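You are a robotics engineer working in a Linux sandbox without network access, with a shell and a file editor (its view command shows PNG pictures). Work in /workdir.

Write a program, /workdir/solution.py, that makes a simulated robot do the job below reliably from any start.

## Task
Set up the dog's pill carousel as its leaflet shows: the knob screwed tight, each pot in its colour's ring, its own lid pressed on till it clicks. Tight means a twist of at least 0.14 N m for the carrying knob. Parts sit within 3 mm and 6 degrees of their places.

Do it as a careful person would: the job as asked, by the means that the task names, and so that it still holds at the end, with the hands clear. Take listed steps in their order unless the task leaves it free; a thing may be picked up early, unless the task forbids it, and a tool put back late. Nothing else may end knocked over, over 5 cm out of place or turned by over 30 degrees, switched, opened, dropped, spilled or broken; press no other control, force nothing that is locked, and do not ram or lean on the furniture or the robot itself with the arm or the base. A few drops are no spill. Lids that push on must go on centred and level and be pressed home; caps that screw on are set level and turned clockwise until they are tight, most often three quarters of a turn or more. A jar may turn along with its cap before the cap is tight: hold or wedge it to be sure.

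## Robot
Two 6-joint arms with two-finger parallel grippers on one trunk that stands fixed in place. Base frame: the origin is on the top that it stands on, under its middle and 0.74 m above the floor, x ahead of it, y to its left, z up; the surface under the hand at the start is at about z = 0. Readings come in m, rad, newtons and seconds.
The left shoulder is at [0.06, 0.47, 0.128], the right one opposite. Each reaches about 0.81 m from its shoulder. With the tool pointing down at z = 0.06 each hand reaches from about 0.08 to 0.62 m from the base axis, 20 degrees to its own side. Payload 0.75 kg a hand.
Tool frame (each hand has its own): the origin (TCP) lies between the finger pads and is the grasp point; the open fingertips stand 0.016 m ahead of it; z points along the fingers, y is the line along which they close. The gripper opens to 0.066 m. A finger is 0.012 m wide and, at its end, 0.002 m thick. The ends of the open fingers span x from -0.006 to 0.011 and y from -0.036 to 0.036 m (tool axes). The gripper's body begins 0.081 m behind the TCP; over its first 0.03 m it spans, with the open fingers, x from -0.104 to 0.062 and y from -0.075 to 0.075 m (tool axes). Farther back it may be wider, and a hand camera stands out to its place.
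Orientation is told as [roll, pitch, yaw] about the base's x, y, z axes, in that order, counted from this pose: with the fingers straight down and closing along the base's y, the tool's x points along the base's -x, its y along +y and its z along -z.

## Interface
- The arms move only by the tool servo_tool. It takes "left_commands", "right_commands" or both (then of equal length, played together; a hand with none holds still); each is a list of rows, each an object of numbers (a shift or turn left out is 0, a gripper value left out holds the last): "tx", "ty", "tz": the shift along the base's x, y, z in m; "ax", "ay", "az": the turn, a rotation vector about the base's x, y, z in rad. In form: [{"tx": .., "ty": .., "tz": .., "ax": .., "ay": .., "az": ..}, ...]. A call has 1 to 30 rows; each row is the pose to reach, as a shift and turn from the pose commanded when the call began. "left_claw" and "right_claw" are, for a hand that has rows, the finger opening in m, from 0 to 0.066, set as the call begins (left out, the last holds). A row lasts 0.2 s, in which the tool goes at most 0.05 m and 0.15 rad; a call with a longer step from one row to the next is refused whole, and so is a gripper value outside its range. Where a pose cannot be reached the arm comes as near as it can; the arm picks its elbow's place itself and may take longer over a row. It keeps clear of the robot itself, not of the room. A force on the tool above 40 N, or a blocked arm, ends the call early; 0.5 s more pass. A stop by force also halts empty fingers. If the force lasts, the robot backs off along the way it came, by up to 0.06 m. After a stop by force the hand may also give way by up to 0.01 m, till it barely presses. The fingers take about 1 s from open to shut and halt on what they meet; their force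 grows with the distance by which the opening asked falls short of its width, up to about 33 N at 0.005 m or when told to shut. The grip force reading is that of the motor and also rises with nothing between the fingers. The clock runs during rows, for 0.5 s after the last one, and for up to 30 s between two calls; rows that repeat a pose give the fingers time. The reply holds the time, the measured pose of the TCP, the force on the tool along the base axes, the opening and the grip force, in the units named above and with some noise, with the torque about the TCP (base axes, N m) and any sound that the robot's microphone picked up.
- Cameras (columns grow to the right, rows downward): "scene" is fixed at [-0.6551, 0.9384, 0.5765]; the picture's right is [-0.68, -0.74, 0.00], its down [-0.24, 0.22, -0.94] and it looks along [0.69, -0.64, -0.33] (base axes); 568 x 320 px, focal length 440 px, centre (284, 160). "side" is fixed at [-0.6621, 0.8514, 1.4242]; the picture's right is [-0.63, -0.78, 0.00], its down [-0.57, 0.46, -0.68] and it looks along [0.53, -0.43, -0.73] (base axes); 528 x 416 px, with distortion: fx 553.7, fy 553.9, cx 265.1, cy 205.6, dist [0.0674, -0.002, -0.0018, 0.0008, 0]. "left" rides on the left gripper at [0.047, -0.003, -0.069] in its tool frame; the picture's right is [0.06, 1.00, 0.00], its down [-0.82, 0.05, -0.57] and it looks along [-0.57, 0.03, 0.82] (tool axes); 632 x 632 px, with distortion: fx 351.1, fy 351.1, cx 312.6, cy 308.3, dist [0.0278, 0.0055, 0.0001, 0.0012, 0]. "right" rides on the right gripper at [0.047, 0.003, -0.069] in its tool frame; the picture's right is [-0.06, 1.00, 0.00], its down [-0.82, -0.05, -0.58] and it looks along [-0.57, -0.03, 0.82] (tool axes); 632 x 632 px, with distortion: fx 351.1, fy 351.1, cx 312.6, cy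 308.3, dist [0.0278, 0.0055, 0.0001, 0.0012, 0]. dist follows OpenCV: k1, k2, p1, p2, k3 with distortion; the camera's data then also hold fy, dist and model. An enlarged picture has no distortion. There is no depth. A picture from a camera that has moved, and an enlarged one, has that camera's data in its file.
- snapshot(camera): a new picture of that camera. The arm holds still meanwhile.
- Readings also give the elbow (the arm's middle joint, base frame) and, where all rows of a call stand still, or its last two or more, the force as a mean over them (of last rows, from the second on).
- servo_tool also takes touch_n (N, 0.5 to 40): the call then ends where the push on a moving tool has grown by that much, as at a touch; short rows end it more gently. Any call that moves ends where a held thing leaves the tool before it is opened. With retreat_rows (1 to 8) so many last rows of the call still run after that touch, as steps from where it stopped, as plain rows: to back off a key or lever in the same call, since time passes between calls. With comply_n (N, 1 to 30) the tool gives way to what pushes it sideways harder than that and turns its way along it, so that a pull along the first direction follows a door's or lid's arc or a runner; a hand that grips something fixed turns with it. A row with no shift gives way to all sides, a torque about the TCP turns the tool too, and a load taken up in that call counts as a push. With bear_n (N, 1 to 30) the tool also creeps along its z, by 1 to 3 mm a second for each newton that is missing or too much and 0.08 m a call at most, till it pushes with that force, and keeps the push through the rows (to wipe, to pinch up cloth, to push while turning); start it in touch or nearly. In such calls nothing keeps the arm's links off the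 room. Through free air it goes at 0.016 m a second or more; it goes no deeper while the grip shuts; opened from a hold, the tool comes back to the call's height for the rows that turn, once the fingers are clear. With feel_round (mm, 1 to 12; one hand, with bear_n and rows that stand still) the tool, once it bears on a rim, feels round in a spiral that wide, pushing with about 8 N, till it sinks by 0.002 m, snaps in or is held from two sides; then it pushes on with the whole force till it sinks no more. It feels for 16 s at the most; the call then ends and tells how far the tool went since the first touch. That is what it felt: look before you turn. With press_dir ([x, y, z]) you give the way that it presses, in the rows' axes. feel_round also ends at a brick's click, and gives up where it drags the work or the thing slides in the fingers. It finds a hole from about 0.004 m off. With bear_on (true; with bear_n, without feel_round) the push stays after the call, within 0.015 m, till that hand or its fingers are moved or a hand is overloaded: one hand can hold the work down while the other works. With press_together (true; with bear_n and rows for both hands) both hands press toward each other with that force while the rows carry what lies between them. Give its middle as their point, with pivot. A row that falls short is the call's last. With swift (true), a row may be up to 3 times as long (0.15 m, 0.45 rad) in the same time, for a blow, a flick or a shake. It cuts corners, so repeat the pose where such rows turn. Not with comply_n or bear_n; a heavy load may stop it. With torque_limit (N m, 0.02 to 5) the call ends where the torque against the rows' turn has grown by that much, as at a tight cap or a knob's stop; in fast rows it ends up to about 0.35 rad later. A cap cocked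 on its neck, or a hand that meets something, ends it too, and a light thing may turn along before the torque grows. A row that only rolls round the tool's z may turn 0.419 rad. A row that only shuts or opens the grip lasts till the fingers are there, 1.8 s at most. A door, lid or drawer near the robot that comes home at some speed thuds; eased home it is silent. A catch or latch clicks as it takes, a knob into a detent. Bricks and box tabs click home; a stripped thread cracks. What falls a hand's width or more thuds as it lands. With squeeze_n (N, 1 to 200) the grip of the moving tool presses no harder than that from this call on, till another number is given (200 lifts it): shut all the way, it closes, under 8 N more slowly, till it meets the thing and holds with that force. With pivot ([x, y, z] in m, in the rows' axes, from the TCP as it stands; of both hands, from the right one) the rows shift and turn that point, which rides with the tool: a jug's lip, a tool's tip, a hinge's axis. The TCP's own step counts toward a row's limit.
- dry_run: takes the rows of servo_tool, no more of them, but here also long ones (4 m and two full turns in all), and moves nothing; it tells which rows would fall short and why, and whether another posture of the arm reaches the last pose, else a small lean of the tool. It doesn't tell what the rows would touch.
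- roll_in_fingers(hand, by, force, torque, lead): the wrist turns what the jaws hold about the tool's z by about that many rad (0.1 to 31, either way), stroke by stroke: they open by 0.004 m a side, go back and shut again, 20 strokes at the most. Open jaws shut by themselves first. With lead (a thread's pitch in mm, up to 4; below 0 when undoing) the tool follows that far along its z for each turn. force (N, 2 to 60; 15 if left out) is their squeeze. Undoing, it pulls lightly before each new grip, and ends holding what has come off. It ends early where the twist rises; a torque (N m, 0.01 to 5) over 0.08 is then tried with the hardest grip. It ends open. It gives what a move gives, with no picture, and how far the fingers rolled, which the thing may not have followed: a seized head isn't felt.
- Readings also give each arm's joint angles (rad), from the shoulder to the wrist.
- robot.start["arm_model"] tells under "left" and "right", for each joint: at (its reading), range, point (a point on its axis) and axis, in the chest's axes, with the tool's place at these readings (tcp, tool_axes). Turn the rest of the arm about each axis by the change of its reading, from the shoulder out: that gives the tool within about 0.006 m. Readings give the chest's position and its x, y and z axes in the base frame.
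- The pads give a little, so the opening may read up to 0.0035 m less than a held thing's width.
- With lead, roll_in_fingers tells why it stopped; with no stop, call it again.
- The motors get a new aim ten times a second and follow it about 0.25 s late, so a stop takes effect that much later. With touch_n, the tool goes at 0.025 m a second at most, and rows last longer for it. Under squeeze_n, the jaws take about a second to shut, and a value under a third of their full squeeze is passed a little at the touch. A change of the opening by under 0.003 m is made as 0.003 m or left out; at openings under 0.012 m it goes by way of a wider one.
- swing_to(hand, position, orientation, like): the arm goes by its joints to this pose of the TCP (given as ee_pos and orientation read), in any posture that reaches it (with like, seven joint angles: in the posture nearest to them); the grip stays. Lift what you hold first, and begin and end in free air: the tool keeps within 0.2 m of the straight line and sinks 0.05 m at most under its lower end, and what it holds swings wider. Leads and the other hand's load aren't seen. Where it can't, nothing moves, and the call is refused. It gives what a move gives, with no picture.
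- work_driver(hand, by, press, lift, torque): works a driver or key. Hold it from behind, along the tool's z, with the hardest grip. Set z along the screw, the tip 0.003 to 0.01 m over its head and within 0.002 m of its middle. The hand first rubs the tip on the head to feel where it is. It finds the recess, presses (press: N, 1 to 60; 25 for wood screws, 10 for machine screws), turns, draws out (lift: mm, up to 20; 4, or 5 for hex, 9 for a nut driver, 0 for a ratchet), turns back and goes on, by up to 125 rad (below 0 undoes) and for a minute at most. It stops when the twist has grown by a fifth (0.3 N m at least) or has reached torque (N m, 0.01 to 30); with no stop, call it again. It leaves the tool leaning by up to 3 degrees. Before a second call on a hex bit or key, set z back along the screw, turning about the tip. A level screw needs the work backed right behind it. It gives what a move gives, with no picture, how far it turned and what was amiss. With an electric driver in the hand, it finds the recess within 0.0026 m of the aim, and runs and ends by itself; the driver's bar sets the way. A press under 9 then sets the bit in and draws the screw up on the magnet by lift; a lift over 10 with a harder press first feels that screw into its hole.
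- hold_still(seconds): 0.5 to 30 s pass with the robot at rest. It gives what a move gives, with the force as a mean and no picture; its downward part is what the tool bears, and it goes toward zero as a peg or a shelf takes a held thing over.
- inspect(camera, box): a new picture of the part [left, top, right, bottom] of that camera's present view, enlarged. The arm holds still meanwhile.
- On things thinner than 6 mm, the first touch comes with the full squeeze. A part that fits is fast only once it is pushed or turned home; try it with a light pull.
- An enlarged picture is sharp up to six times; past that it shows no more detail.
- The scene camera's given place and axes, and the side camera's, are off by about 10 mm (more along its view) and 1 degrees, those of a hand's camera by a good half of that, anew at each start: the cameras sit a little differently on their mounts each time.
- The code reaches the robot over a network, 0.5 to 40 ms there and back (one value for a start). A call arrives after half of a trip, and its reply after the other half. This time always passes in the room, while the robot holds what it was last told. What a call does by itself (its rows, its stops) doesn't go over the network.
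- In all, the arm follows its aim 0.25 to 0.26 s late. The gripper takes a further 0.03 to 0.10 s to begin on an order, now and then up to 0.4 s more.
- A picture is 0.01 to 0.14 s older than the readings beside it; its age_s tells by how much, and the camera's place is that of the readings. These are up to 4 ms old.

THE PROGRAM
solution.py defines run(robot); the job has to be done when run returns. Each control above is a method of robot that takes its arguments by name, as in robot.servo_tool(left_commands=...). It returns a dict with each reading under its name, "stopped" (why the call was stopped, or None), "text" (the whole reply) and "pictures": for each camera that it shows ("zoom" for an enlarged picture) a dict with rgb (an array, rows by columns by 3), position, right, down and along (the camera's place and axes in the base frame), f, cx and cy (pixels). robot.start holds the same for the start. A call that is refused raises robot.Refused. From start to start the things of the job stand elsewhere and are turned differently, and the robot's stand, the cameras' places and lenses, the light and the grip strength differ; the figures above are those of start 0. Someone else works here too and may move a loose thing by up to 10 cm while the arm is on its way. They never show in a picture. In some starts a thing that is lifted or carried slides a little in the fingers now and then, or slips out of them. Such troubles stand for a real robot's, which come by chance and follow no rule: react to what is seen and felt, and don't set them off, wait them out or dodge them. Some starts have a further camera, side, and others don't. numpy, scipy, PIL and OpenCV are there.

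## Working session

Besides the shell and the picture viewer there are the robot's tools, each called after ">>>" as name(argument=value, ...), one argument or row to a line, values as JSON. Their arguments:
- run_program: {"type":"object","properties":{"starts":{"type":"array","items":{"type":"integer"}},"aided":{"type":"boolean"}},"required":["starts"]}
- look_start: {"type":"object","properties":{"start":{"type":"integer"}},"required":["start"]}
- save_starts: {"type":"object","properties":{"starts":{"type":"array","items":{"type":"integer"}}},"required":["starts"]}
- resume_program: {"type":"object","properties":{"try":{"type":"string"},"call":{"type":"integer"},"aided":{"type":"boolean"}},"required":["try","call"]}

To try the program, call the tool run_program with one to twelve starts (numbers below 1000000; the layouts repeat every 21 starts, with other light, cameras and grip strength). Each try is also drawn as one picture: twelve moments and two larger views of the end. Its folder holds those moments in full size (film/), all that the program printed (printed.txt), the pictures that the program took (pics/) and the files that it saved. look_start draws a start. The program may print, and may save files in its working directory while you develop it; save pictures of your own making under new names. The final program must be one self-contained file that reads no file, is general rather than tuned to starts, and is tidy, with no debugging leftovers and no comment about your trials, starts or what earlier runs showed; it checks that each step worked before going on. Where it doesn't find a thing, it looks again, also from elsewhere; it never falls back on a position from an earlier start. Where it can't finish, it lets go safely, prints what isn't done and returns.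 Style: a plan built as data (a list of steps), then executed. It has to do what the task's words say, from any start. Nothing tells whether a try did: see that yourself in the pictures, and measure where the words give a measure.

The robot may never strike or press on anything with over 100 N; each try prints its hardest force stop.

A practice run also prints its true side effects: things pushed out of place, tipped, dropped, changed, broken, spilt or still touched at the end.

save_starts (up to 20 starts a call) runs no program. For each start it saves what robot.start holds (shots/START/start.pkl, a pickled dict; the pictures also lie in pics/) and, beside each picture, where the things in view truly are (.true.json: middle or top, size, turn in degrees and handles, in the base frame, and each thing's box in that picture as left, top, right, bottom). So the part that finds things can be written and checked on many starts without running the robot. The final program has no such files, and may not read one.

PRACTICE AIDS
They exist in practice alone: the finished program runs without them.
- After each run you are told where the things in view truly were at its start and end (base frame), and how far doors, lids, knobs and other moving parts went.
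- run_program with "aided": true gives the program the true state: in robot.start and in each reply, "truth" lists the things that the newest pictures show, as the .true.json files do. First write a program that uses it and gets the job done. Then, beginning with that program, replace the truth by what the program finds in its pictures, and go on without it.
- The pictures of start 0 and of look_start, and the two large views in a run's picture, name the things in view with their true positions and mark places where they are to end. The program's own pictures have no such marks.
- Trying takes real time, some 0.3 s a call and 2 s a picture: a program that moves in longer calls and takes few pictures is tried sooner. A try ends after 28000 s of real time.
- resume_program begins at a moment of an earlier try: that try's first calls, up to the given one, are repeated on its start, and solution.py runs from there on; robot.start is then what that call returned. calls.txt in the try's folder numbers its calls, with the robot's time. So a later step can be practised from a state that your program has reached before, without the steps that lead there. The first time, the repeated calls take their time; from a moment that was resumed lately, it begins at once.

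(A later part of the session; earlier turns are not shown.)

```bash
cd /workdir; cat src/p5*.py src/p6*.py
```

```text
# ------------------------------------------------------------------------------ getting about

YAWS = np.arange(-np.pi, np.pi, np.pi / 18)
BASE_DOUBT = [0.02] * 3 + [0.1] * 3
# Where a hand looks from to cover its side of the table: azimuth and radius from the shoulder, height, lean.
SWEEP = np.array([(-0.3, 0.2, 0.27, 0.3), (0.35, 0.3, 0.3, 0.1), (0.95, 0.36, 0.28, 0.1),
                  (0.8, 0.22, 0.27, 0.3), (1.6, 0.24, 0.27, 0.3)])


class Robot:
    """Both arms at the bench: moving clear of things, and looking for them."""

    def __init__(self, robot):
        self.arms = [Arm(robot, side) for side in ("left", "right")]
        self.bench = Bench([arm.shoulder for arm in self.arms])
        self.dice = np.random.default_rng(0)

    def other(self, arm):
        return self.arms[arm is self.arms[0]]

    def nearest_first(self, point):
        return sorted(self.arms, key=lambda arm: norm(point - arm.shoulder))

    def room(self, arm, tools):
        """Clearance of the hand and its load from things and from the layer over the table, at each tool pose."""
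        points = [BODY_POINTS, both_fingers(arm.width)]
        if arm.load:
            points += [placed(arm.in_hand, rim_points(profile, 10)) for profile in SHAPES[arm.load.kind]]
        points = np.vstack(points)
        return np.minimum(self.bench.clearance(tools, points, [arm.load]), placed(tools, points)[..., 2].min(-1) - 0.02)

    def routes(self, arm, ends):
        """Joint paths between two tool poses: ever higher arcs, then detours by way of a third posture."""
        first, last = arm.inverse(ends)
        for height in (0, 0.08, 0.11, 0.14, 0.18, 0.23):
            tops = arm.inverse(np.array([raised(end, max(height - end[2, 3], 0)) for end in ends]))
            yield np.array([first, *np.clip(tops, JOINT_LOW, JOINT_HIGH), last])
        for _ in range(80):
            tops = arm.inverse(np.array([raised(end, self.dice.uniform(0, 0.1)) for end in ends]))
            via = tops[0] + (tops[1] - tops[0]) * self.dice.random(6) + self.dice.normal(0, 0.15, 6)
            yield np.array([first, *np.clip([tops[0], via, tops[1]], JOINT_LOW, JOINT_HIGH), last])

    def travel(self, arm, goal):
        """Take the hand to a pose, by the first route that keeps clear of everything."""
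        ends = np.array([arm.pose, goal])
        at_ends = self.room(arm, ends)
        best = (-np.inf, None)
        for k, route in enumerate(self.routes(arm, ends)):
            path = arm.spaced(route, 0.015)
            tools = arm.forward(path)
            away = norm((tools[:, None] - ends)[..., :2, 3], axis=2)
            spare = (self.room(arm, tools) - np.minimum((at_ends - 0.002 + 0.3 * away).min(1), 0.025)).min()
            best = max(best, (spare, path), key=lambda option: option[0])
            if spare >= 0:
                break
        if k > 5: log('  route', k, round(best[0], 4), at_ends.round(3), arm.inverse(ends).round(2).tolist())
        if best[0] < -0.012:
            raise Trouble(f"the {arm.side} arm has no clear way")
        arm.follow(best[1][1:])

    def park(self, arm):
        """Lift the hand and swing it aside, out of the other arm's way."""
        goal = pose(arm.shoulder * [1, 1, 0] + [0.25, 0, 0.24], hand_axes(0, 0))
        if arm.miss(goal) > 0.04:
            self.travel(arm, goal)

    def viewpoints(self, arm, target, distances, leans):
        """Clear tool poses within reach, from which the target shows between the fingers."""
        ray = arm.camera[:3, :3] @ unit([0, -0.3, 1])
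        yaw, lean, distance = (grid.ravel() for grid in np.meshgrid(YAWS[::2], leans, distances))
        axes = hand_axes(yaw, lean)
        tools = pose(target - (axes @ (arm.camera[:3, 3] + distance[:, None] * ray)[..., None])[..., 0], axes)
        tools = tools[arm.reaches(tools) & ((axes @ ray)[:, 2] < -0.6) & (tools[:, 2, 3] > 0.09)]
        return tools[self.room(arm, tools) > 0.025] if len(tools) else tools

    def sweep(self, arm, stray=0):
        """Pictures from high up that cover the arm's side of the table."""
        self.park(self.other(arm))
        for azimuth, radius, height, lean in SWEEP + stray * self.dice.uniform(-1, 1, SWEEP.shape) * [0.3, 0.03, 0.02, 0.2]:
            axes = about(2, azimuth * arm.inward)
            self.travel(arm, pose(arm.shoulder * [1, 1, 0] + axes @ [radius, 0, height], axes @ hand_axes(0, lean)))
            yield arm.look()

    def views_of(self, point, distance, count):
        """Pictures of a place on the table from several sides, the handiest first."""
        arm = self.nearest_first(point)[0]
        self.park(self.other(arm))
        tools = self.viewpoints(arm, point * [1, 1, 0], [distance], (0.6, 0.4, 0.2, 0, -0.2))
        for _ in range(count):
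            if len(tools):
                chosen = tools[norm(arm.inverse(tools) - arm.q, axis=1).argmin()]
                tools = tools[tools[:, :3, 1] @ chosen[:3, 1] < 0.3]
                self.travel(arm, chosen)
                yield arm.look()

    def search(self, point):
        """Pictures for finding a lost thing: of the place where it was, then of the whole table."""
        if point is not None:
            yield from self.views_of(point, 0.3, 3)
        for arm in self.arms if point is None else self.nearest_first(point):
            yield from self.sweep(arm, stray=1)

    def find(self, part):
        for view in self.search(part.last_seen):
            fit = self.bench.spot(view, part)
            if fit:
                part.pose = fit.pose
                log('  found', part, part.middle.round(3), round(fit.support, 2))
                return
        raise Trouble(f"{part} is not to be seen")

    def spot_base(self, view):
        """Fit the base wherever it shows in the picture."""
        guess = view.search_base()
        fit = None if guess is None else view.fit(base_solids(), guess, BASE_DOUBT, 0.02)
        return fit if fit and fit.support > 0.35 and fit.count > 150 else None

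    def find_base(self):
        for view in self.search(self.bench.base[:3, 3]):
            fit = self.spot_base(view)
            if fit:
                self.bench.move_base(level(fit.pose))
                log('  found base', fit.pose[:3, 3].round(3), round(fit.support, 2))
                return
        raise Trouble("the base is not to be seen")

    def calibrate(self, arm):
        """Look at the base from many postures, and solve for the arm's errors. Returns the base's pose."""
        self.park(self.other(arm))
        sightings = []

        def note(view):
            fit = self.spot_base(view)
            if fit:
                sightings.append(sighting(view, fit))
                arm.errors, base, misfit = solve_errors(arm, sightings)
                self.bench.move_base(base)
                self.bench.map_table(view)
                log('calib', arm.side, round(fit.support, 2), round(misfit, 2), base[:2, 3].round(4), arm.q.round(2))
            return fit

        for _ in range(16):
            if not sightings:
                if not (note(arm.look()) or any(map(note, self.sweep(arm))) or any(map(note, self.sweep(arm, stray=1)))):
                    raise Trouble("the base is not to be seen")
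            tools = self.viewpoints(arm, self.bench.base[:3, 3], (0.19, 0.25, 0.33), np.arange(-0.6, 0.9, 0.2))
            joints = arm.inverse(tools) * [1, 1, 1, 1, 1, 0.4]
            used = np.array([q for q, _, _ in sightings]) * [1, 1, 1, 1, 1, 0.4]
            self.travel(arm, tools[norm(joints[:, None] - used, axis=2).min(1).argmax()])
            if not note(arm.look()):
                any(map(note, self.sweep(arm)))
            if len(sightings) >= 9:
                arm.calibrated = True
                return self.bench.base
        raise Trouble(f"the {arm.side} arm could not be calibrated")

    def agree(self, bases):
        """No arm can tell the offset of its own waist; choose both so that they see the base at one place."""
        def turned(offsets):
            return [pose(arm.shoulder, about(2, offset)) @ pose(-arm.shoulder) @ bases[arm]
                    for arm, offset in zip(self.arms, offsets)]

        def misfit(offsets):
            left, right = turned(offsets)
            return np.r_[untwist(inv(left) @ right)[[0, 1, 5]] / [0.001, 0.001, 0.004], offsets / ERROR_DOUBT[0]]

        best = least_squares(misfit, np.zeros(2))
        log('agree', best.x, best.cost)
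        if best.cost > 15:
            return False
        for arm, offset in zip(self.arms, best.x):
            arm.errors[0] += offset
        self.bench.move_base(turned(best.x)[1])
        return True

    def calibrate_arms(self):
        """Calibrate each arm, and once more if they disagree, as they do when the base is moved in between."""
        bases = {}
        for arm in self.arms * 2:
            bases[arm] = self.calibrate(arm)
            if len(bases) == 2 and self.agree(bases):
                return

    def survey(self):
        """Look the table over, and note where it is bare and where the loose parts are."""
        self.bench.bare[:] = 0
        best = {}
        for arm in self.arms[::-1]:
            for view in self.sweep(arm):
                self.bench.map_table(view)
                for key, part in self.bench.parts.items():
                    fit = None if part.seated else self.bench.spot(view, part)
                    if fit and fit.support * fit.count ** 0.25 > best.get(key, 0):
                        best[key], part.pose = fit.support * fit.count ** 0.25, fit.pose
        log(self.bench.base[:3, 3].round(4), [(str(p), None if p.pose is None else p.middle.round(3).tolist()) for p in self.bench.parts.values()])
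# ------------------------------------------------------------------------------ handling

PAD = np.array([0.0, 0.0, 0.01])
HOVER = 0.045
GRIP_HEIGHT = {"pot": 0.022, "lid": 0.0085, "knob": 0.067}
GRIP_WIDTH = {"pot": 0.036, "lid": 0.0424, "knob": 0.0316}
SPINS = pose(rotation=about(2, YAWS))
HELD_DOUBT = [0.003, 0.001, 0.003, 0.01, 0.06, 1e-4]
# The leans of a grip against its part's axis, each with a penalty: for upright parts and for lying ones.
LEANS = [(0, 0)] + [(way * lean, 4 * lean) for lean in np.arange(0.08, 0.9, 0.08) for way in (1, -1)]
RIGHTING_LEANS = [(way * lean, 2 * abs(lean - 0.95) + 0.4 * (way > 0)) for lean in np.arange(0.65, 1.4, 0.1) for way in (1, -1)]

Move = namedtuple("Move", "cost arm grip pick put")
NO_MOVE = Move(np.inf, None, None, None, None)


def grip_on(kind, lean):
    """The tool's pose in a part's frame; the fingers close along the part's y axis."""
    if kind == "knob":
        return pose(UP * GRIP_HEIGHT[kind], hand_axes(0, lean)) @ pose(-PAD)
    return pose(UP * (GRIP_HEIGHT[kind] + 0.007 * abs(np.sin(lean))), hand_axes(0, lean)) @ pose(-PAD - [TIP[0], 0, 0])


class Handler(Robot):
    """Choosing grips, and picking and putting parts by eye."""

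    def cost(self, arm, tools, opening, part):
        """How awkward each tool pose is for taking or leaving a part; infinite where it is impossible."""
        cost = np.full(len(tools), np.inf)
        good = arm.reaches(tools) & arm.reaches(raised(tools, 0.02)) & (placed(tools, BODY_POINTS)[..., 2].min(1) > 0.01)
        if good.any():
            tools, q = tools[good], arm.inverse(tools[good])
            body = np.minimum(self.bench.clearance(tools, BODY_POINTS, [part]), placed(tools, BODY_POINTS)[..., 2].min(1))
            fingers = self.bench.clearance(tools, both_fingers(opening), [part])
            cost[good] = np.where((body > 0.002) & (fingers > 0), 0, np.inf) + (
                3 * np.maximum(1 - body / 0.025, 0) ** 2 + 3 * np.maximum(1 - fingers / 0.008, 0) ** 2
                + 2 * np.maximum(0.6 - q[:, 2], 0) + 0.02 * q[:, 5] ** 2 + 2 * np.maximum(0.5 - q[:, 4], 0))
        return cost

    def put_cost(self, arm, puts, part, seating):
        """At a ring, the camera is best outside the base, from where it sees the other rings."""
        cost = self.cost(arm, puts, GRIP_WIDTH[part.kind] + (0.005 if seating else 0.02), part)
        if seating and part.kind != "knob":
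            cost += 0.5 - 0.5 * puts[:, :3, 0] @ self.bench.base[:3, :3] @ unit(part.seat[:3, 3] * [1, 1, 0])
        return cost

    def plan(self, arm, part, goals, leans, seating):
        """The easiest way for the arm to take the part and bring it to one of these poses."""
        best = NO_MOVE
        spins = SPINS if abs(part.pose[2, 2]) > 0.9 else SPINS[::len(SPINS) // 2]
        for lean, penalty in leans:
            if penalty < best.cost and len(goals):
                grip = grip_on(part.kind, lean)
                picks, puts = part.pose @ spins @ grip, (goals[:, None] @ SPINS @ grip).reshape(-1, 4, 4)
                taking = penalty + self.cost(arm, picks, OPEN, part)
                if taking.min() < best.cost:
                    leaving = self.put_cost(arm, puts, part, seating)
                    move = Move(taking.min() + leaving.min(), arm, grip, picks[taking.argmin()], puts[leaving.argmin()])
                    best = min(best, move, key=lambda option: option.cost)
        return best

    def fetch(self, part):
        """Take a part in a grip that can seat it. If need be, first stand it up where the better arm gets at it."""
        for relays in range(4):
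            if part.pose is None:
                self.find(part)
            seat, upright = self.bench.base @ part.seat, tilt(part.pose) < 0.5
            leans = LEANS[:1] if part.kind == "knob" else LEANS[:13]
            direct = min((self.plan(arm, part, seat[None], leans, True) if upright else NO_MOVE for arm in self.arms),
                         key=lambda option: option.cost)
            relay = NO_MOVE
            if direct.cost > (2.8 if relays == 0 else 99):
                seater = self.nearest_first(seat[:3, 3])[0]
                relay = min((self.plan(arm, part, self.bench.free_spots(part, [arm.shoulder, seater.shoulder]),
                                       LEANS if upright else RIGHTING_LEANS, False) for arm in self.arms),
                            key=lambda option: option.cost)
            move = relay if relay.cost < direct.cost - 1 else direct
            if not move.arm:
                break
            log(part, 'direct' if move is direct else 'relay', move.arm.side, round(direct.cost, 2), round(relay.cost, 2), 'lean', np.arcsin(move.grip[0, 2]).round(2), 'at', part.middle.round(3), 'to', move.put[:3, 3].round(3), 'q', move.arm.inverse(np.array([move.pick, move.put])).round(2).tolist(), 't', move.arm.reply['clock'])
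            self.pick(part, move)
            if move is direct:
                return move
            self.set_down(move.arm, move.put)
        part.lose()
        raise Trouble(f"there is no good grip on {part}")

    def refit(self, view, part, search):
        """Bring a loose part's pose up to date; it has to be about where it was."""
        fit = view.fit(part.solids(), part.pose, doubt_of(part.pose, 0.005), search, self.bench.solids([part]))
        log('  refit', round(fit.support, 2), fit.count, (untwist(inv(part.pose) @ fit.pose) * 1000).round(1))
        if fit.support < 0.35:
            fit = self.bench.spot(view, part)
            if not fit:
                part.lose()
                raise Trouble(f"{part} is not where it was")
            if norm(fit.pose[:3, 3] - part.pose[:3, 3]) > 0.015 or fit.pose[:3, 2] @ part.pose[:3, 2] < 0.95:
                part.pose = fit.pose
                raise Trouble(f"{part} has moved")
            fit = view.fit(part.solids(), pose(fit.pose[:3, 3], part.pose[:3, :3]), doubt_of(part.pose, 0.005), 0.003)
        part.pose = fit.pose

    def glance(self, view, without):
        """Note any other loose parts that show nearby in the picture, as they may have been moved."""
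        for part in self.bench.parts.values():
            fit = None if part.seated or part in without else self.bench.spot(view, part)
            if fit and fit.support > 0.65 and norm(fit.pose[:2, 3] - view.tool[:2, 3]) < 0.15:
                if part.pose is None or norm(fit.pose[:3, 3] - part.pose[:3, 3]) > 0.008: log('  glance', part, None if part.pose is None else part.pose[:3, 3].round(3), fit.pose[:3, 3].round(3), round(fit.support, 2))
                part.pose = fit.pose

    def pick(self, part, move):
        arm, relative = move.arm, inv(part.pose) @ move.pick
        self.park(self.other(arm))
        if arm.opening < OPEN:
            arm.claw(OPEN)
        self.travel(arm, raised(move.pick, HOVER))
        view = arm.look()
        self.refit(view, part, 0.012)
        self.glance(view, [part])
        if self.bench.clearance((part.pose @ relative)[None], both_fingers(OPEN), [part]) < -0.002:
            raise Trouble(f"something is in the way of {part}")
        arm.settle(raised(part.pose @ relative, 0.03), 0.004, 2)
        arm.slide(raised(part.pose @ relative, 0.005))
        self.refit(arm.look(), part, 0.004)
        arm.settle(part.pose @ relative, 0.001, 4)
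        log('  at grip', (untwist(inv(part.pose @ relative) @ arm.pose) * 1000).round(1))
        arm.claw(0, squeeze_n=200)
        if abs(arm.width - GRIP_WIDTH[part.kind] + 0.0015) > 0.004:
            raise Trouble(f"the fingers missed {part}")
        view = arm.look()
        self.refit(view, part, 0.003)
        arm.load, arm.in_hand = part, inv(view.tool) @ part.pose
        arm.slide(raised(arm.pose, 0.025))
        self.check_load(arm, arm.look())

    def check_load(self, arm, view):
        """Measure how the part lies in the fingers."""
        part = arm.load
        guess, others = view.tool @ arm.in_hand, self.bench.solids([part])
        fit = view.fit(part.solids(), guess, [1e-4] * 3 + [1e-3] * 3, 0.0005, others)
        loose = view.fit(part.solids(), guess, HELD_DOUBT, 0.004, others)
        log('  held', round(fit.support, 2), round(loose.support, 2), fit.count, (untwist(inv(guess) @ loose.pose) * 1000).round(1), arm.width)
        if loose.support > fit.support + 0.25:
            fit = loose
            arm.in_hand = inv(view.tool) @ fit.pose
            log('  SLID')
        part.pose = view.tool @ arm.in_hand
        if not self.holds(arm) or (fit.support < 0.25 and fit.count > 20):
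            raise Trouble(f"{part} has slipped")

    @staticmethod
    def holds(arm):
        return arm.load is not None and arm.width > GRIP_WIDTH[arm.load.kind] - 0.008

    def check_base(self, view, search=0.004):
        """Bring the base's pose up to date; it has to be about where it was."""
        others = [s for part in self.bench.parts.values() if part.pose is not None for s in part.solids(part.pose)]
        fit = view.fit(base_solids(), self.bench.base, [0.003, 0.003, 0.001, 0.004, 0.004, 0.02], search, others)
        log('  base', round(fit.support, 2), fit.count, (untwist(inv(self.bench.base) @ fit.pose) * 1000).round(1))
        if fit.support < 0.25:
            raise Trouble("the base is not where it was")
        self.bench.move_base(fit.pose)

    @staticmethod
    def aligned(arm, goal):
        """The tool pose, nearest to the present one, that puts the held part upright on the goal."""
        now = arm.pose @ arm.in_hand
        return pose(goal[:3, 3], swing(now[:3, 2], goal[:3, 2]) @ now[:3, :3]) @ inv(arm.in_hand)

    @staticmethod
    def let_go(arm, opening):
        part, arm.load = arm.load, None
        part.pose = arm.pose @ arm.in_hand
        arm.relax()
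        arm.claw(opening)
        arm.slide(raised(arm.pose, HOVER))

    def set_down(self, arm, put):
        """Stand the held part on the table."""
        part = arm.load
        spot = pose((put @ arm.in_hand)[:3, 3] * [1, 1, 0])
        self.travel(arm, raised(put, 0.03))
        self.check_load(arm, arm.look())
        goal = self.aligned(arm, spot)
        arm.settle(raised(goal, 0.006), 0.002)
        arm.slide(raised(goal, -0.002), free=False)
        log('  down', (untwist(inv(goal) @ arm.pose) * 1000).round(1), arm.reply[arm.side + '_contact_force'])
        self.let_go(arm, OPEN)
        part.pose = level(part.pose)
```

```bash
cd /workdir; cat src/p7*.py; cat dev/core.py dev/pp.py dev/k3.py dev/lay2.py dev/show.py
```

```text
# ------------------------------------------------------------------------------ the job

# How far above its place a part first meets its seat, and where it comes to rest before it is pressed or screwed.
ENTRY = {"pot": RING_TOP - BASE_TOP, "lid": LID_DEPTH, "knob": STUD_TOP - BASE_TOP}
REST = {"pot": 0.0, "lid": 0.002, "knob": 0.0073}
PITCH = 0.00125
ROLL_LIMIT = 2.7
TIGHT = 0.35  # N m beyond the wrist's friction
ATTEMPTS = 5


class Job(Handler):
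    """The steps of the plan. Each checks its own result, and raises Trouble if that is not right."""

    def insert(self, part):
        """Fetch a part and lower it into its seat. Returns the arm, which still holds it."""
        move = self.fetch(part)
        arm, entry = move.arm, ENTRY[part.kind]
        self.travel(arm, raised(move.put, entry + 0.035))
        self.line_up(arm, entry + 0.012, 0.003, search=0.012)
        for _ in range(4):
            goal = self.line_up(arm, entry + 0.003, 0.0008)
            arm.slide(raised(goal, max(entry - 0.006, REST[part.kind] - 0.001)), 0.004, free=False)
            log('  enter', ((arm.pose - goal)[:3, 3] * 1000).round(1), arm.reply[arm.side + '_contact_force'])
            if (arm.pose - goal)[2, 3] < entry - 0.0025:
                arm.slide(raised(goal, REST[part.kind] - 0.001), 0.004, free=False)
            arm.press(8)
            log('  rest', ((arm.pose - goal)[:3, 3] * 1000).round(1), arm.reply[arm.side + '_contact_force'])
            if (arm.pose - goal)[2, 3] < REST[part.kind] + 0.002:
                return arm
            arm.slide(raised(goal, entry + 0.008))
        raise Trouble(f"{part} does not go in")

    def line_up(self, arm, height, within, search=0.004):
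        """Bring the held part that high over its seat, by eye. Returns the tool pose that seats it."""
        view = arm.look()
        self.check_load(arm, view)
        self.check_base(view, search)
        goal = self.aligned(arm, self.bench.base @ arm.load.seat)
        arm.settle(raised(goal, height), within, 5)
        log('  over', ((arm.pose - goal)[:3, 3] * 1000).round(1))
        return goal

    def offset(self, view, part):
        """How a seated part lies against its place, along and about its axes."""
        self.check_base(view, 0.008)
        fit = view.fit(part.solids(), part.pose, [0.001, 0.001, 0.002, 0.03, 0.03, 1e-4], 0.003, self.bench.solids([part]))
        log('  seat', part, round(fit.support, 2), fit.count, (untwist(inv(self.bench.base @ part.seat) @ fit.pose) * 1000).round(1))
        if fit.support < 0.25:
            part.lose()
            raise Trouble(f"{part} is not in its place")
        return untwist(inv(self.bench.base @ part.seat) @ fit.pose)

    def release(self, arm, opening):
        part = arm.load
        self.let_go(arm, opening)
        part.seated = True
        self.bench.move_base(self.bench.base)

    # ---- the knob

    def start_knob(self, knob):
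        """Set the knob on its stud and turn it far enough for the thread to take."""
        arm = self.insert(knob)
        knob.lift = REST["knob"]
        self.turn_knob(arm, knob, np.inf)
        self.release(arm, 0.05)
        knob.lift = self.offset(arm.look(), knob)[2]

    def turn_knob(self, arm, knob, limit):
        """Turn the held knob clockwise to the end of the wrist's range; tells whether the twist reached the limit."""
        pace, count = 0.14 if knob.lift > 0.002 else 0.06, MOST_ROWS
        while arm.command[5] < ROLL_LIMIT - 0.01:
            before = arm.command[5]
            rolls = np.unique(np.minimum(before + pace * np.arange(1, count + 1), ROLL_LIMIT))
            rows = np.tile(arm.command, (len(rolls), 1))
            rows[:, 5] = rolls
            rows = arm.inverse(pose(np.outer(before - rolls, UP * PITCH / (2 * np.pi))) @ arm.forward(rows))
            if arm.servo(rows, torque_limit=0.2)["stopped"]:
                pace, count = 0.02, 2
            knob.lift -= (arm.command[5] - before) * PITCH / (2 * np.pi)
            log('  turn', arm.q[5].round(2), arm.reply[arm.side + '_contact_force'], arm.reply[arm.side + '_moment'], 'lift', round(knob.lift * 1000, 1))
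            if arm.reply[f"{arm.side}_moment"][2] > limit:
                return True
        return False

    def tighten_knob(self, knob):
        arm, friction = self.nearest_first(knob.middle)[0], 0.08
        self.park(self.other(arm))

        def grip():
            q = arm.inverse(knob.pose @ grip_on("knob", 0))
            return arm.forward(np.r_[q[:5], -ROLL_LIMIT])

        arm.claw(0.05)
        self.travel(arm, raised(grip(), 0.03))
        knob.lift = self.offset(arm.look(), knob)[2]
        for _ in range(14):
            self.bench.move_base(self.bench.base)
            arm.follow(arm.inverse(grip()), 0.045)
            friction = max(friction, abs(arm.reply[f"{arm.side}_moment"][2]))
            knob.lift = self.offset(arm.look(), knob)[2]
            arm.settle(grip(), 0.001, 3)
            arm.claw(0, squeeze_n=200)
            tight = self.turn_knob(arm, knob, friction + TIGHT)
            arm.relax()
            arm.claw(0.05)
            if tight:
                arm.slide(raised(arm.pose, 0.03))
                view = arm.look()
                self.check_base(view, 0.02)
                if self.offset(view, knob)[2] > 0.002:
                    raise Trouble("the knob jams above its seat")
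                knob.lift = 0.0
                return
        raise Trouble("the knob does not get tight")

    # ---- pots and lids

    def seat_pot(self, pot):
        arm = self.insert(pot)
        self.release(arm, GRIP_WIDTH["pot"] + 0.008)
        self.offset(arm.look(), pot)

    def close_lid(self, lid):
        arm = self.insert(lid)
        start = arm.pose
        for force in (12, 16, 20, 24):
            if "snap" in arm.heard or (start - arm.pose)[2, 3] > 0.004:
                break
            arm.press(force)
            log('  press', force, ((arm.pose - start)[:3, 3] * 1000).round(1), arm.reply[arm.side + '_contact_force'], arm.reply[arm.side + '_moment'])
        self.release(arm, GRIP_WIDTH["lid"] + 0.006)
        self.offset(arm.look(), lid)
        if "snap" not in arm.heard:
            self.push_home(arm, lid)

    def push_home(self, arm, lid):
        """Press on the middle of a lid with the shut fingertips until it clicks."""
        arm.claw(0)
        top = placed(lid.pose, np.array([UP * HEIGHT["lid"]]))[0]
        goal = pose(top, arm.pose[:3, :3]) @ pose(-TIP)
        arm.settle(raised(goal, 0.008), 0.001)
        arm.slide(raised(goal, -0.001), 0.004, free=False)
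        for force in (10, 16, 22, 27, 32, 36):
            if "snap" not in arm.heard:
                arm.press(force)
                log('  push', force, ((arm.pose - goal)[:3, 3] * 1000).round(1), arm.reply[arm.side + '_contact_force'], arm.reply[arm.side + '_moment'])
        arm.relax()
        arm.slide(raised(arm.pose, HOVER))
        arm.claw(OPEN)
        self.offset(arm.look(), lid)
        if "snap" not in arm.heard:
            log('  NO SNAP')

    # ---- running the plan

    def recover(self):
        """After a trouble: put down what is still held, lift the hands clear and make sure of the base."""
        for arm in self.arms:
            arm.reset()
            if arm.load and not self.holds(arm):
                arm.load.lose()
                arm.load = None
            if arm.load:
                arm.slide(raised(arm.pose, 0.03))
                part = arm.load
                puts = (self.bench.free_spots(part, [arm.shoulder])[:, None] @ SPINS @ inv(arm.in_hand)).reshape(-1, 4, 4)
                self.set_down(arm, puts[self.put_cost(arm, puts, part, False).argmin()])
            elif arm.pose[2, 3] < 0.11:
                if arm.opening < arm.width:
                    arm.claw(min(arm.width + 0.008, OPEN))
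                arm.slide(raised(arm.pose, 0.04))
            if arm.opening < OPEN:
                arm.claw(OPEN)
        if all(arm.calibrated for arm in self.arms):
            self.find_base()

    def perform(self, step, refused):
        """Do a step, recovering and trying again after each trouble; tells whether it got done."""
        parts = [self.bench.parts[step.part]] if step.part else []
        for attempt in range(ATTEMPTS):
            try:
                if attempt:
                    self.recover()
                for arm in self.arms:
                    arm.heard = ""
                step.action(self, *parts)
                return True
            except (Trouble, refused) as trouble:
                print(f"{step.name}: {trouble}")
                log('TROUBLE', step.name, trouble, max(arm.reply['clock'] for arm in self.arms))
        return False

    def wake(self):
        for arm in self.arms:
            arm.reset()

    def stand_back(self):
        for arm in self.arms:
            self.park(arm)


Step = namedtuple("Step", "name action part needs")
KNOB = ("knob", "grey")
PLAN = [
    Step("take over the arms", Job.wake, None, None),
    Step("calibrate the arms", Job.calibrate_arms, None, None),
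    Step("survey the table", Job.survey, None, "calibrate the arms"),
    Step("set the knob on its stud", Job.start_knob, KNOB, "survey the table"),
    Step("screw the knob tight", Job.tighten_knob, KNOB, "set the knob on its stud"),
    *(Step(f"seat the {c} pot", Job.seat_pot, ("pot", c), "survey the table") for c in COLOURS),
    *(Step(f"press the {c} lid on", Job.close_lid, ("lid", c), f"seat the {c} pot") for c in COLOURS),
    Step("take the hands clear", Job.stand_back, None, None),
]


def run(robot):
    job, undone = Job(robot), []
    for step in PLAN:
        if step.needs in undone or not job.perform(step, robot.Refused):
            undone.append(step.name)
    print("Not done: " + "; ".join(undone) if undone else "The pill carousel is set up.")
    log('END', undone)
import glob,pickle,time,os
_log=[None]
def log(*a):
    if os.path.basename(os.getcwd()) in('dev','workdir'): print(*a); return
    if _log[0] is None: _log[0]=open('out.txt','w')
    print(*a,file=_log[0],flush=True)
for _f in sorted(glob.glob('/workdir/src/p*.py')): exec(compile(open(_f).read(),_f,'exec'))
np.set_printoptions(linewidth=200,suppress=True)
import json
def loadpic(f):
    p=json.load(open(f[:-4]+'.json')); p['rgb']=cv2.imread(f)[:,:,::-1].copy(); return p
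class Replay:
    def __init__(s,n): s.start=pickle.load(open(f'/workdir/shots/{n}/start.pkl','rb')) if os.path.exists(f'/workdir/shots/{n}') else None
    def snapshot(s,camera): return {'pictures':{camera:s.pic}}
def overlay(v,solids,col=(0,255,255),im=None,k=1):
    if im is None: im=cv2.resize((v.image*255).astype(np.uint8),None,fx=k,fy=k,interpolation=cv2.INTER_CUBIC)
    for s in solids:
        p,_=v.outline(s)
        if len(p): cv2.polylines(im,[((v.pixels(p)*k+(k-1)/2)*16).round().astype(np.int32)],True,col,1,cv2.LINE_AA,4)
    return im
def truth(robot,arm):
    t=robot.snapshot(camera='side' if 'side' in robot.start['pictures'] else 'scene').get('truth'); return t
def ready(robot,cls,key):
    """calibrate + survey, cached per start"""
    R=cls(robot); f=f'/workdir/dev/cache_{key}.pkl'
    for a in R.arms: a.reset()
    if os.path.exists(f):
        errs,R.bench=pickle.load(open(f,'rb'))
        for a,e in zip(R.arms,errs): a.errors=e; a.calibrated=True
    else:
        bs=[]
        for a in R.arms: R.calibrate(a); bs.append(R.bench.base)
        R.agree(bs); R.bench.bare[:]=0
        for a in R.arms[::-1]: R.survey(a)
        pickle.dump(([a.errors for a in R.arms],R.bench),open(f,'wb'))
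        log(R.bench.base[:3,3].round(4),[(str(p),None if p.pose is None else p.middle.round(3).tolist()) for p in R.bench.parts.values()])
    return R
def startkey(robot):
    import hashlib
    return hashlib.md5(repr([robot.start[s+'_joint angles'] for s in('left','right')]).encode()).hexdigest()[:8]
def rep(arm,tag=''):
    r=arm.reply; s=arm.side
    ex={k:v for k,v in r.items() if k not in('text','pictures','truth','clock','stopped') and not k.startswith(('left','right','chest'))}
    log(' ',tag,'t',r['clock'],'p',(arm.pose[:3,3]*1000).round(1),'F',r[s+'_contact_force'],'M',r[s+'_moment'],'w',arm.width,r['stopped'],ex)
def resumed(robot,n,cls):
    """rebuild the controller at a resumed moment"""
    now=robot.start; R=cls(Replay(n)); 
    for a in R.arms: a.robot=robot; a.reply=now; a.command=a.read_q; a.calibrated=True
    return R
"""pp.py RUN t0 t1 [film files]: sheet of the program's pictures between two robot times"""
import sys,glob,cv2
from show import sheet
def pics(name):
    run=glob.glob(f'/workdir/runs/{name}')[0]
    fs=sorted((int(f.split('/')[-1].split('_')[0]),f) for f in glob.glob(run+'/pics/*.png')); fs=[f for n,f in fs if n>0]
    calls=[l.split() for l in open(run+'/calls.txt') if 'snapshot' in l]
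    calls=calls[len(calls)-len(fs):]
    return run,[(int(c[0]),float(c[1]),f) for c,f in zip(calls,fs)]
if __name__=='__main__':
    run,P=pics(sys.argv[1]); lo,hi=float(sys.argv[2]),float(sys.argv[3])
    P=[p for p in P if lo<=p[1]<=hi]
    extra=[f'{run}/film/{x}' for x in sys.argv[4:]]
    ims=[cv2.imread(f)[:,:,::-1] for f in [p[2] for p in P]+extra]
    sheet(ims,cols=3 if len(ims)<7 else 4,size=520 if len(ims)<7 else 400,labels=[f'{p[0]} {p[1]}s {p[2].split("/")[-1]}' for p in P]+sys.argv[4:])
from core import *
from lay2 import things
def world(n):
    R=Job(Replay(n)); T=things(n); B=R.bench
    B.base=pose(np.array(T[0]['centre'])*[1,1,0],about(2,np.radians(T[0]['yaw']))); B.backdrop[:]=0.66
    for p,t in zip(B.parts.values(),T[1:]):
        p.pose=pose(np.array(t['centre'])*[1,1,0]) if p.kind!='knob' else None
    return R,T
if __name__=='__main__':
  R,T=world(3); B=R.bench; k=B.parts['knob','grey']; arm=R.arms[1]
  for yaw in np.arange(0,6.28,.39):
    k.pose=lying('knob',np.array(T[-1]['centre']),yaw)
    out=[]
    for lean,pen in RIGHTING_LEANS:
        picks=k.pose@SPINS[::18]@grip_on('knob',lean); out.append(R.cost(arm,picks,OPEN,k).min())
    print(round(yaw,2),np.round(out,1))
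from core import *
def things(n):
    T={}
    for f in glob.glob(f'/workdir/shots/{n}/pics/*.true.json'):
        t=json.load(open(f))['things']
        if len(t)>len(T): T=t
    return T
if __name__=='__main__':
  for n in range(40):
    T=things(n); st=pickle.load(open(f'/workdir/shots/{n}/start.pkl','rb'))
    sh=[np.array(st['arm_model'][s]['point'][1])+st['chest position'] for s in('left','right')]
    b=np.array(T[0]['centre']); P=np.array([t['centre'] for t in T[1:]])
    d=np.array([norm((P-s)[:,:2],axis=1) for s in sh]).min(0)
    print(n,len(T),T[0]['name'][:6],b[:2],'sh',np.round(sh[0],3),[round(norm((b-s)[:2]),3) for s in sh],'gap',np.sort(norm((P-b)[:,:2],axis=1)-.106-.02)[:3].round(3),'far',d.max().round(3),'near',d.min().round(3),'knob',T[-1]['centre'][:2],T[-1]['tilt'])
import numpy as np,cv2,pickle,sys
def sheet(ims,out='/workdir/dev/t.png',cols=4,size=480,labels=None):
    t=[]
    for i,im in enumerate(ims):
        k=size/max(im.shape[:2]); im=cv2.resize(np.ascontiguousarray(im),None,fx=k,fy=k,interpolation=cv2.INTER_AREA)
        if im.ndim==2: im=np.dstack([im]*3)
        im=cv2.copyMakeBorder(im[:,:,::-1],0,size-im.shape[0],0,size-im.shape[1],0)
        cv2.putText(im,str(labels[i] if labels else i),(4,16),0,.5,(255,255,0),1,cv2.LINE_AA); t.append(im)
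    cols=min(cols,len(t))
    while len(t)%cols: t.append(t[0]*0)
    cv2.imwrite(out,np.vstack([np.hstack(t[i:i+cols]) for i in range(0,len(t),cols)]))
```

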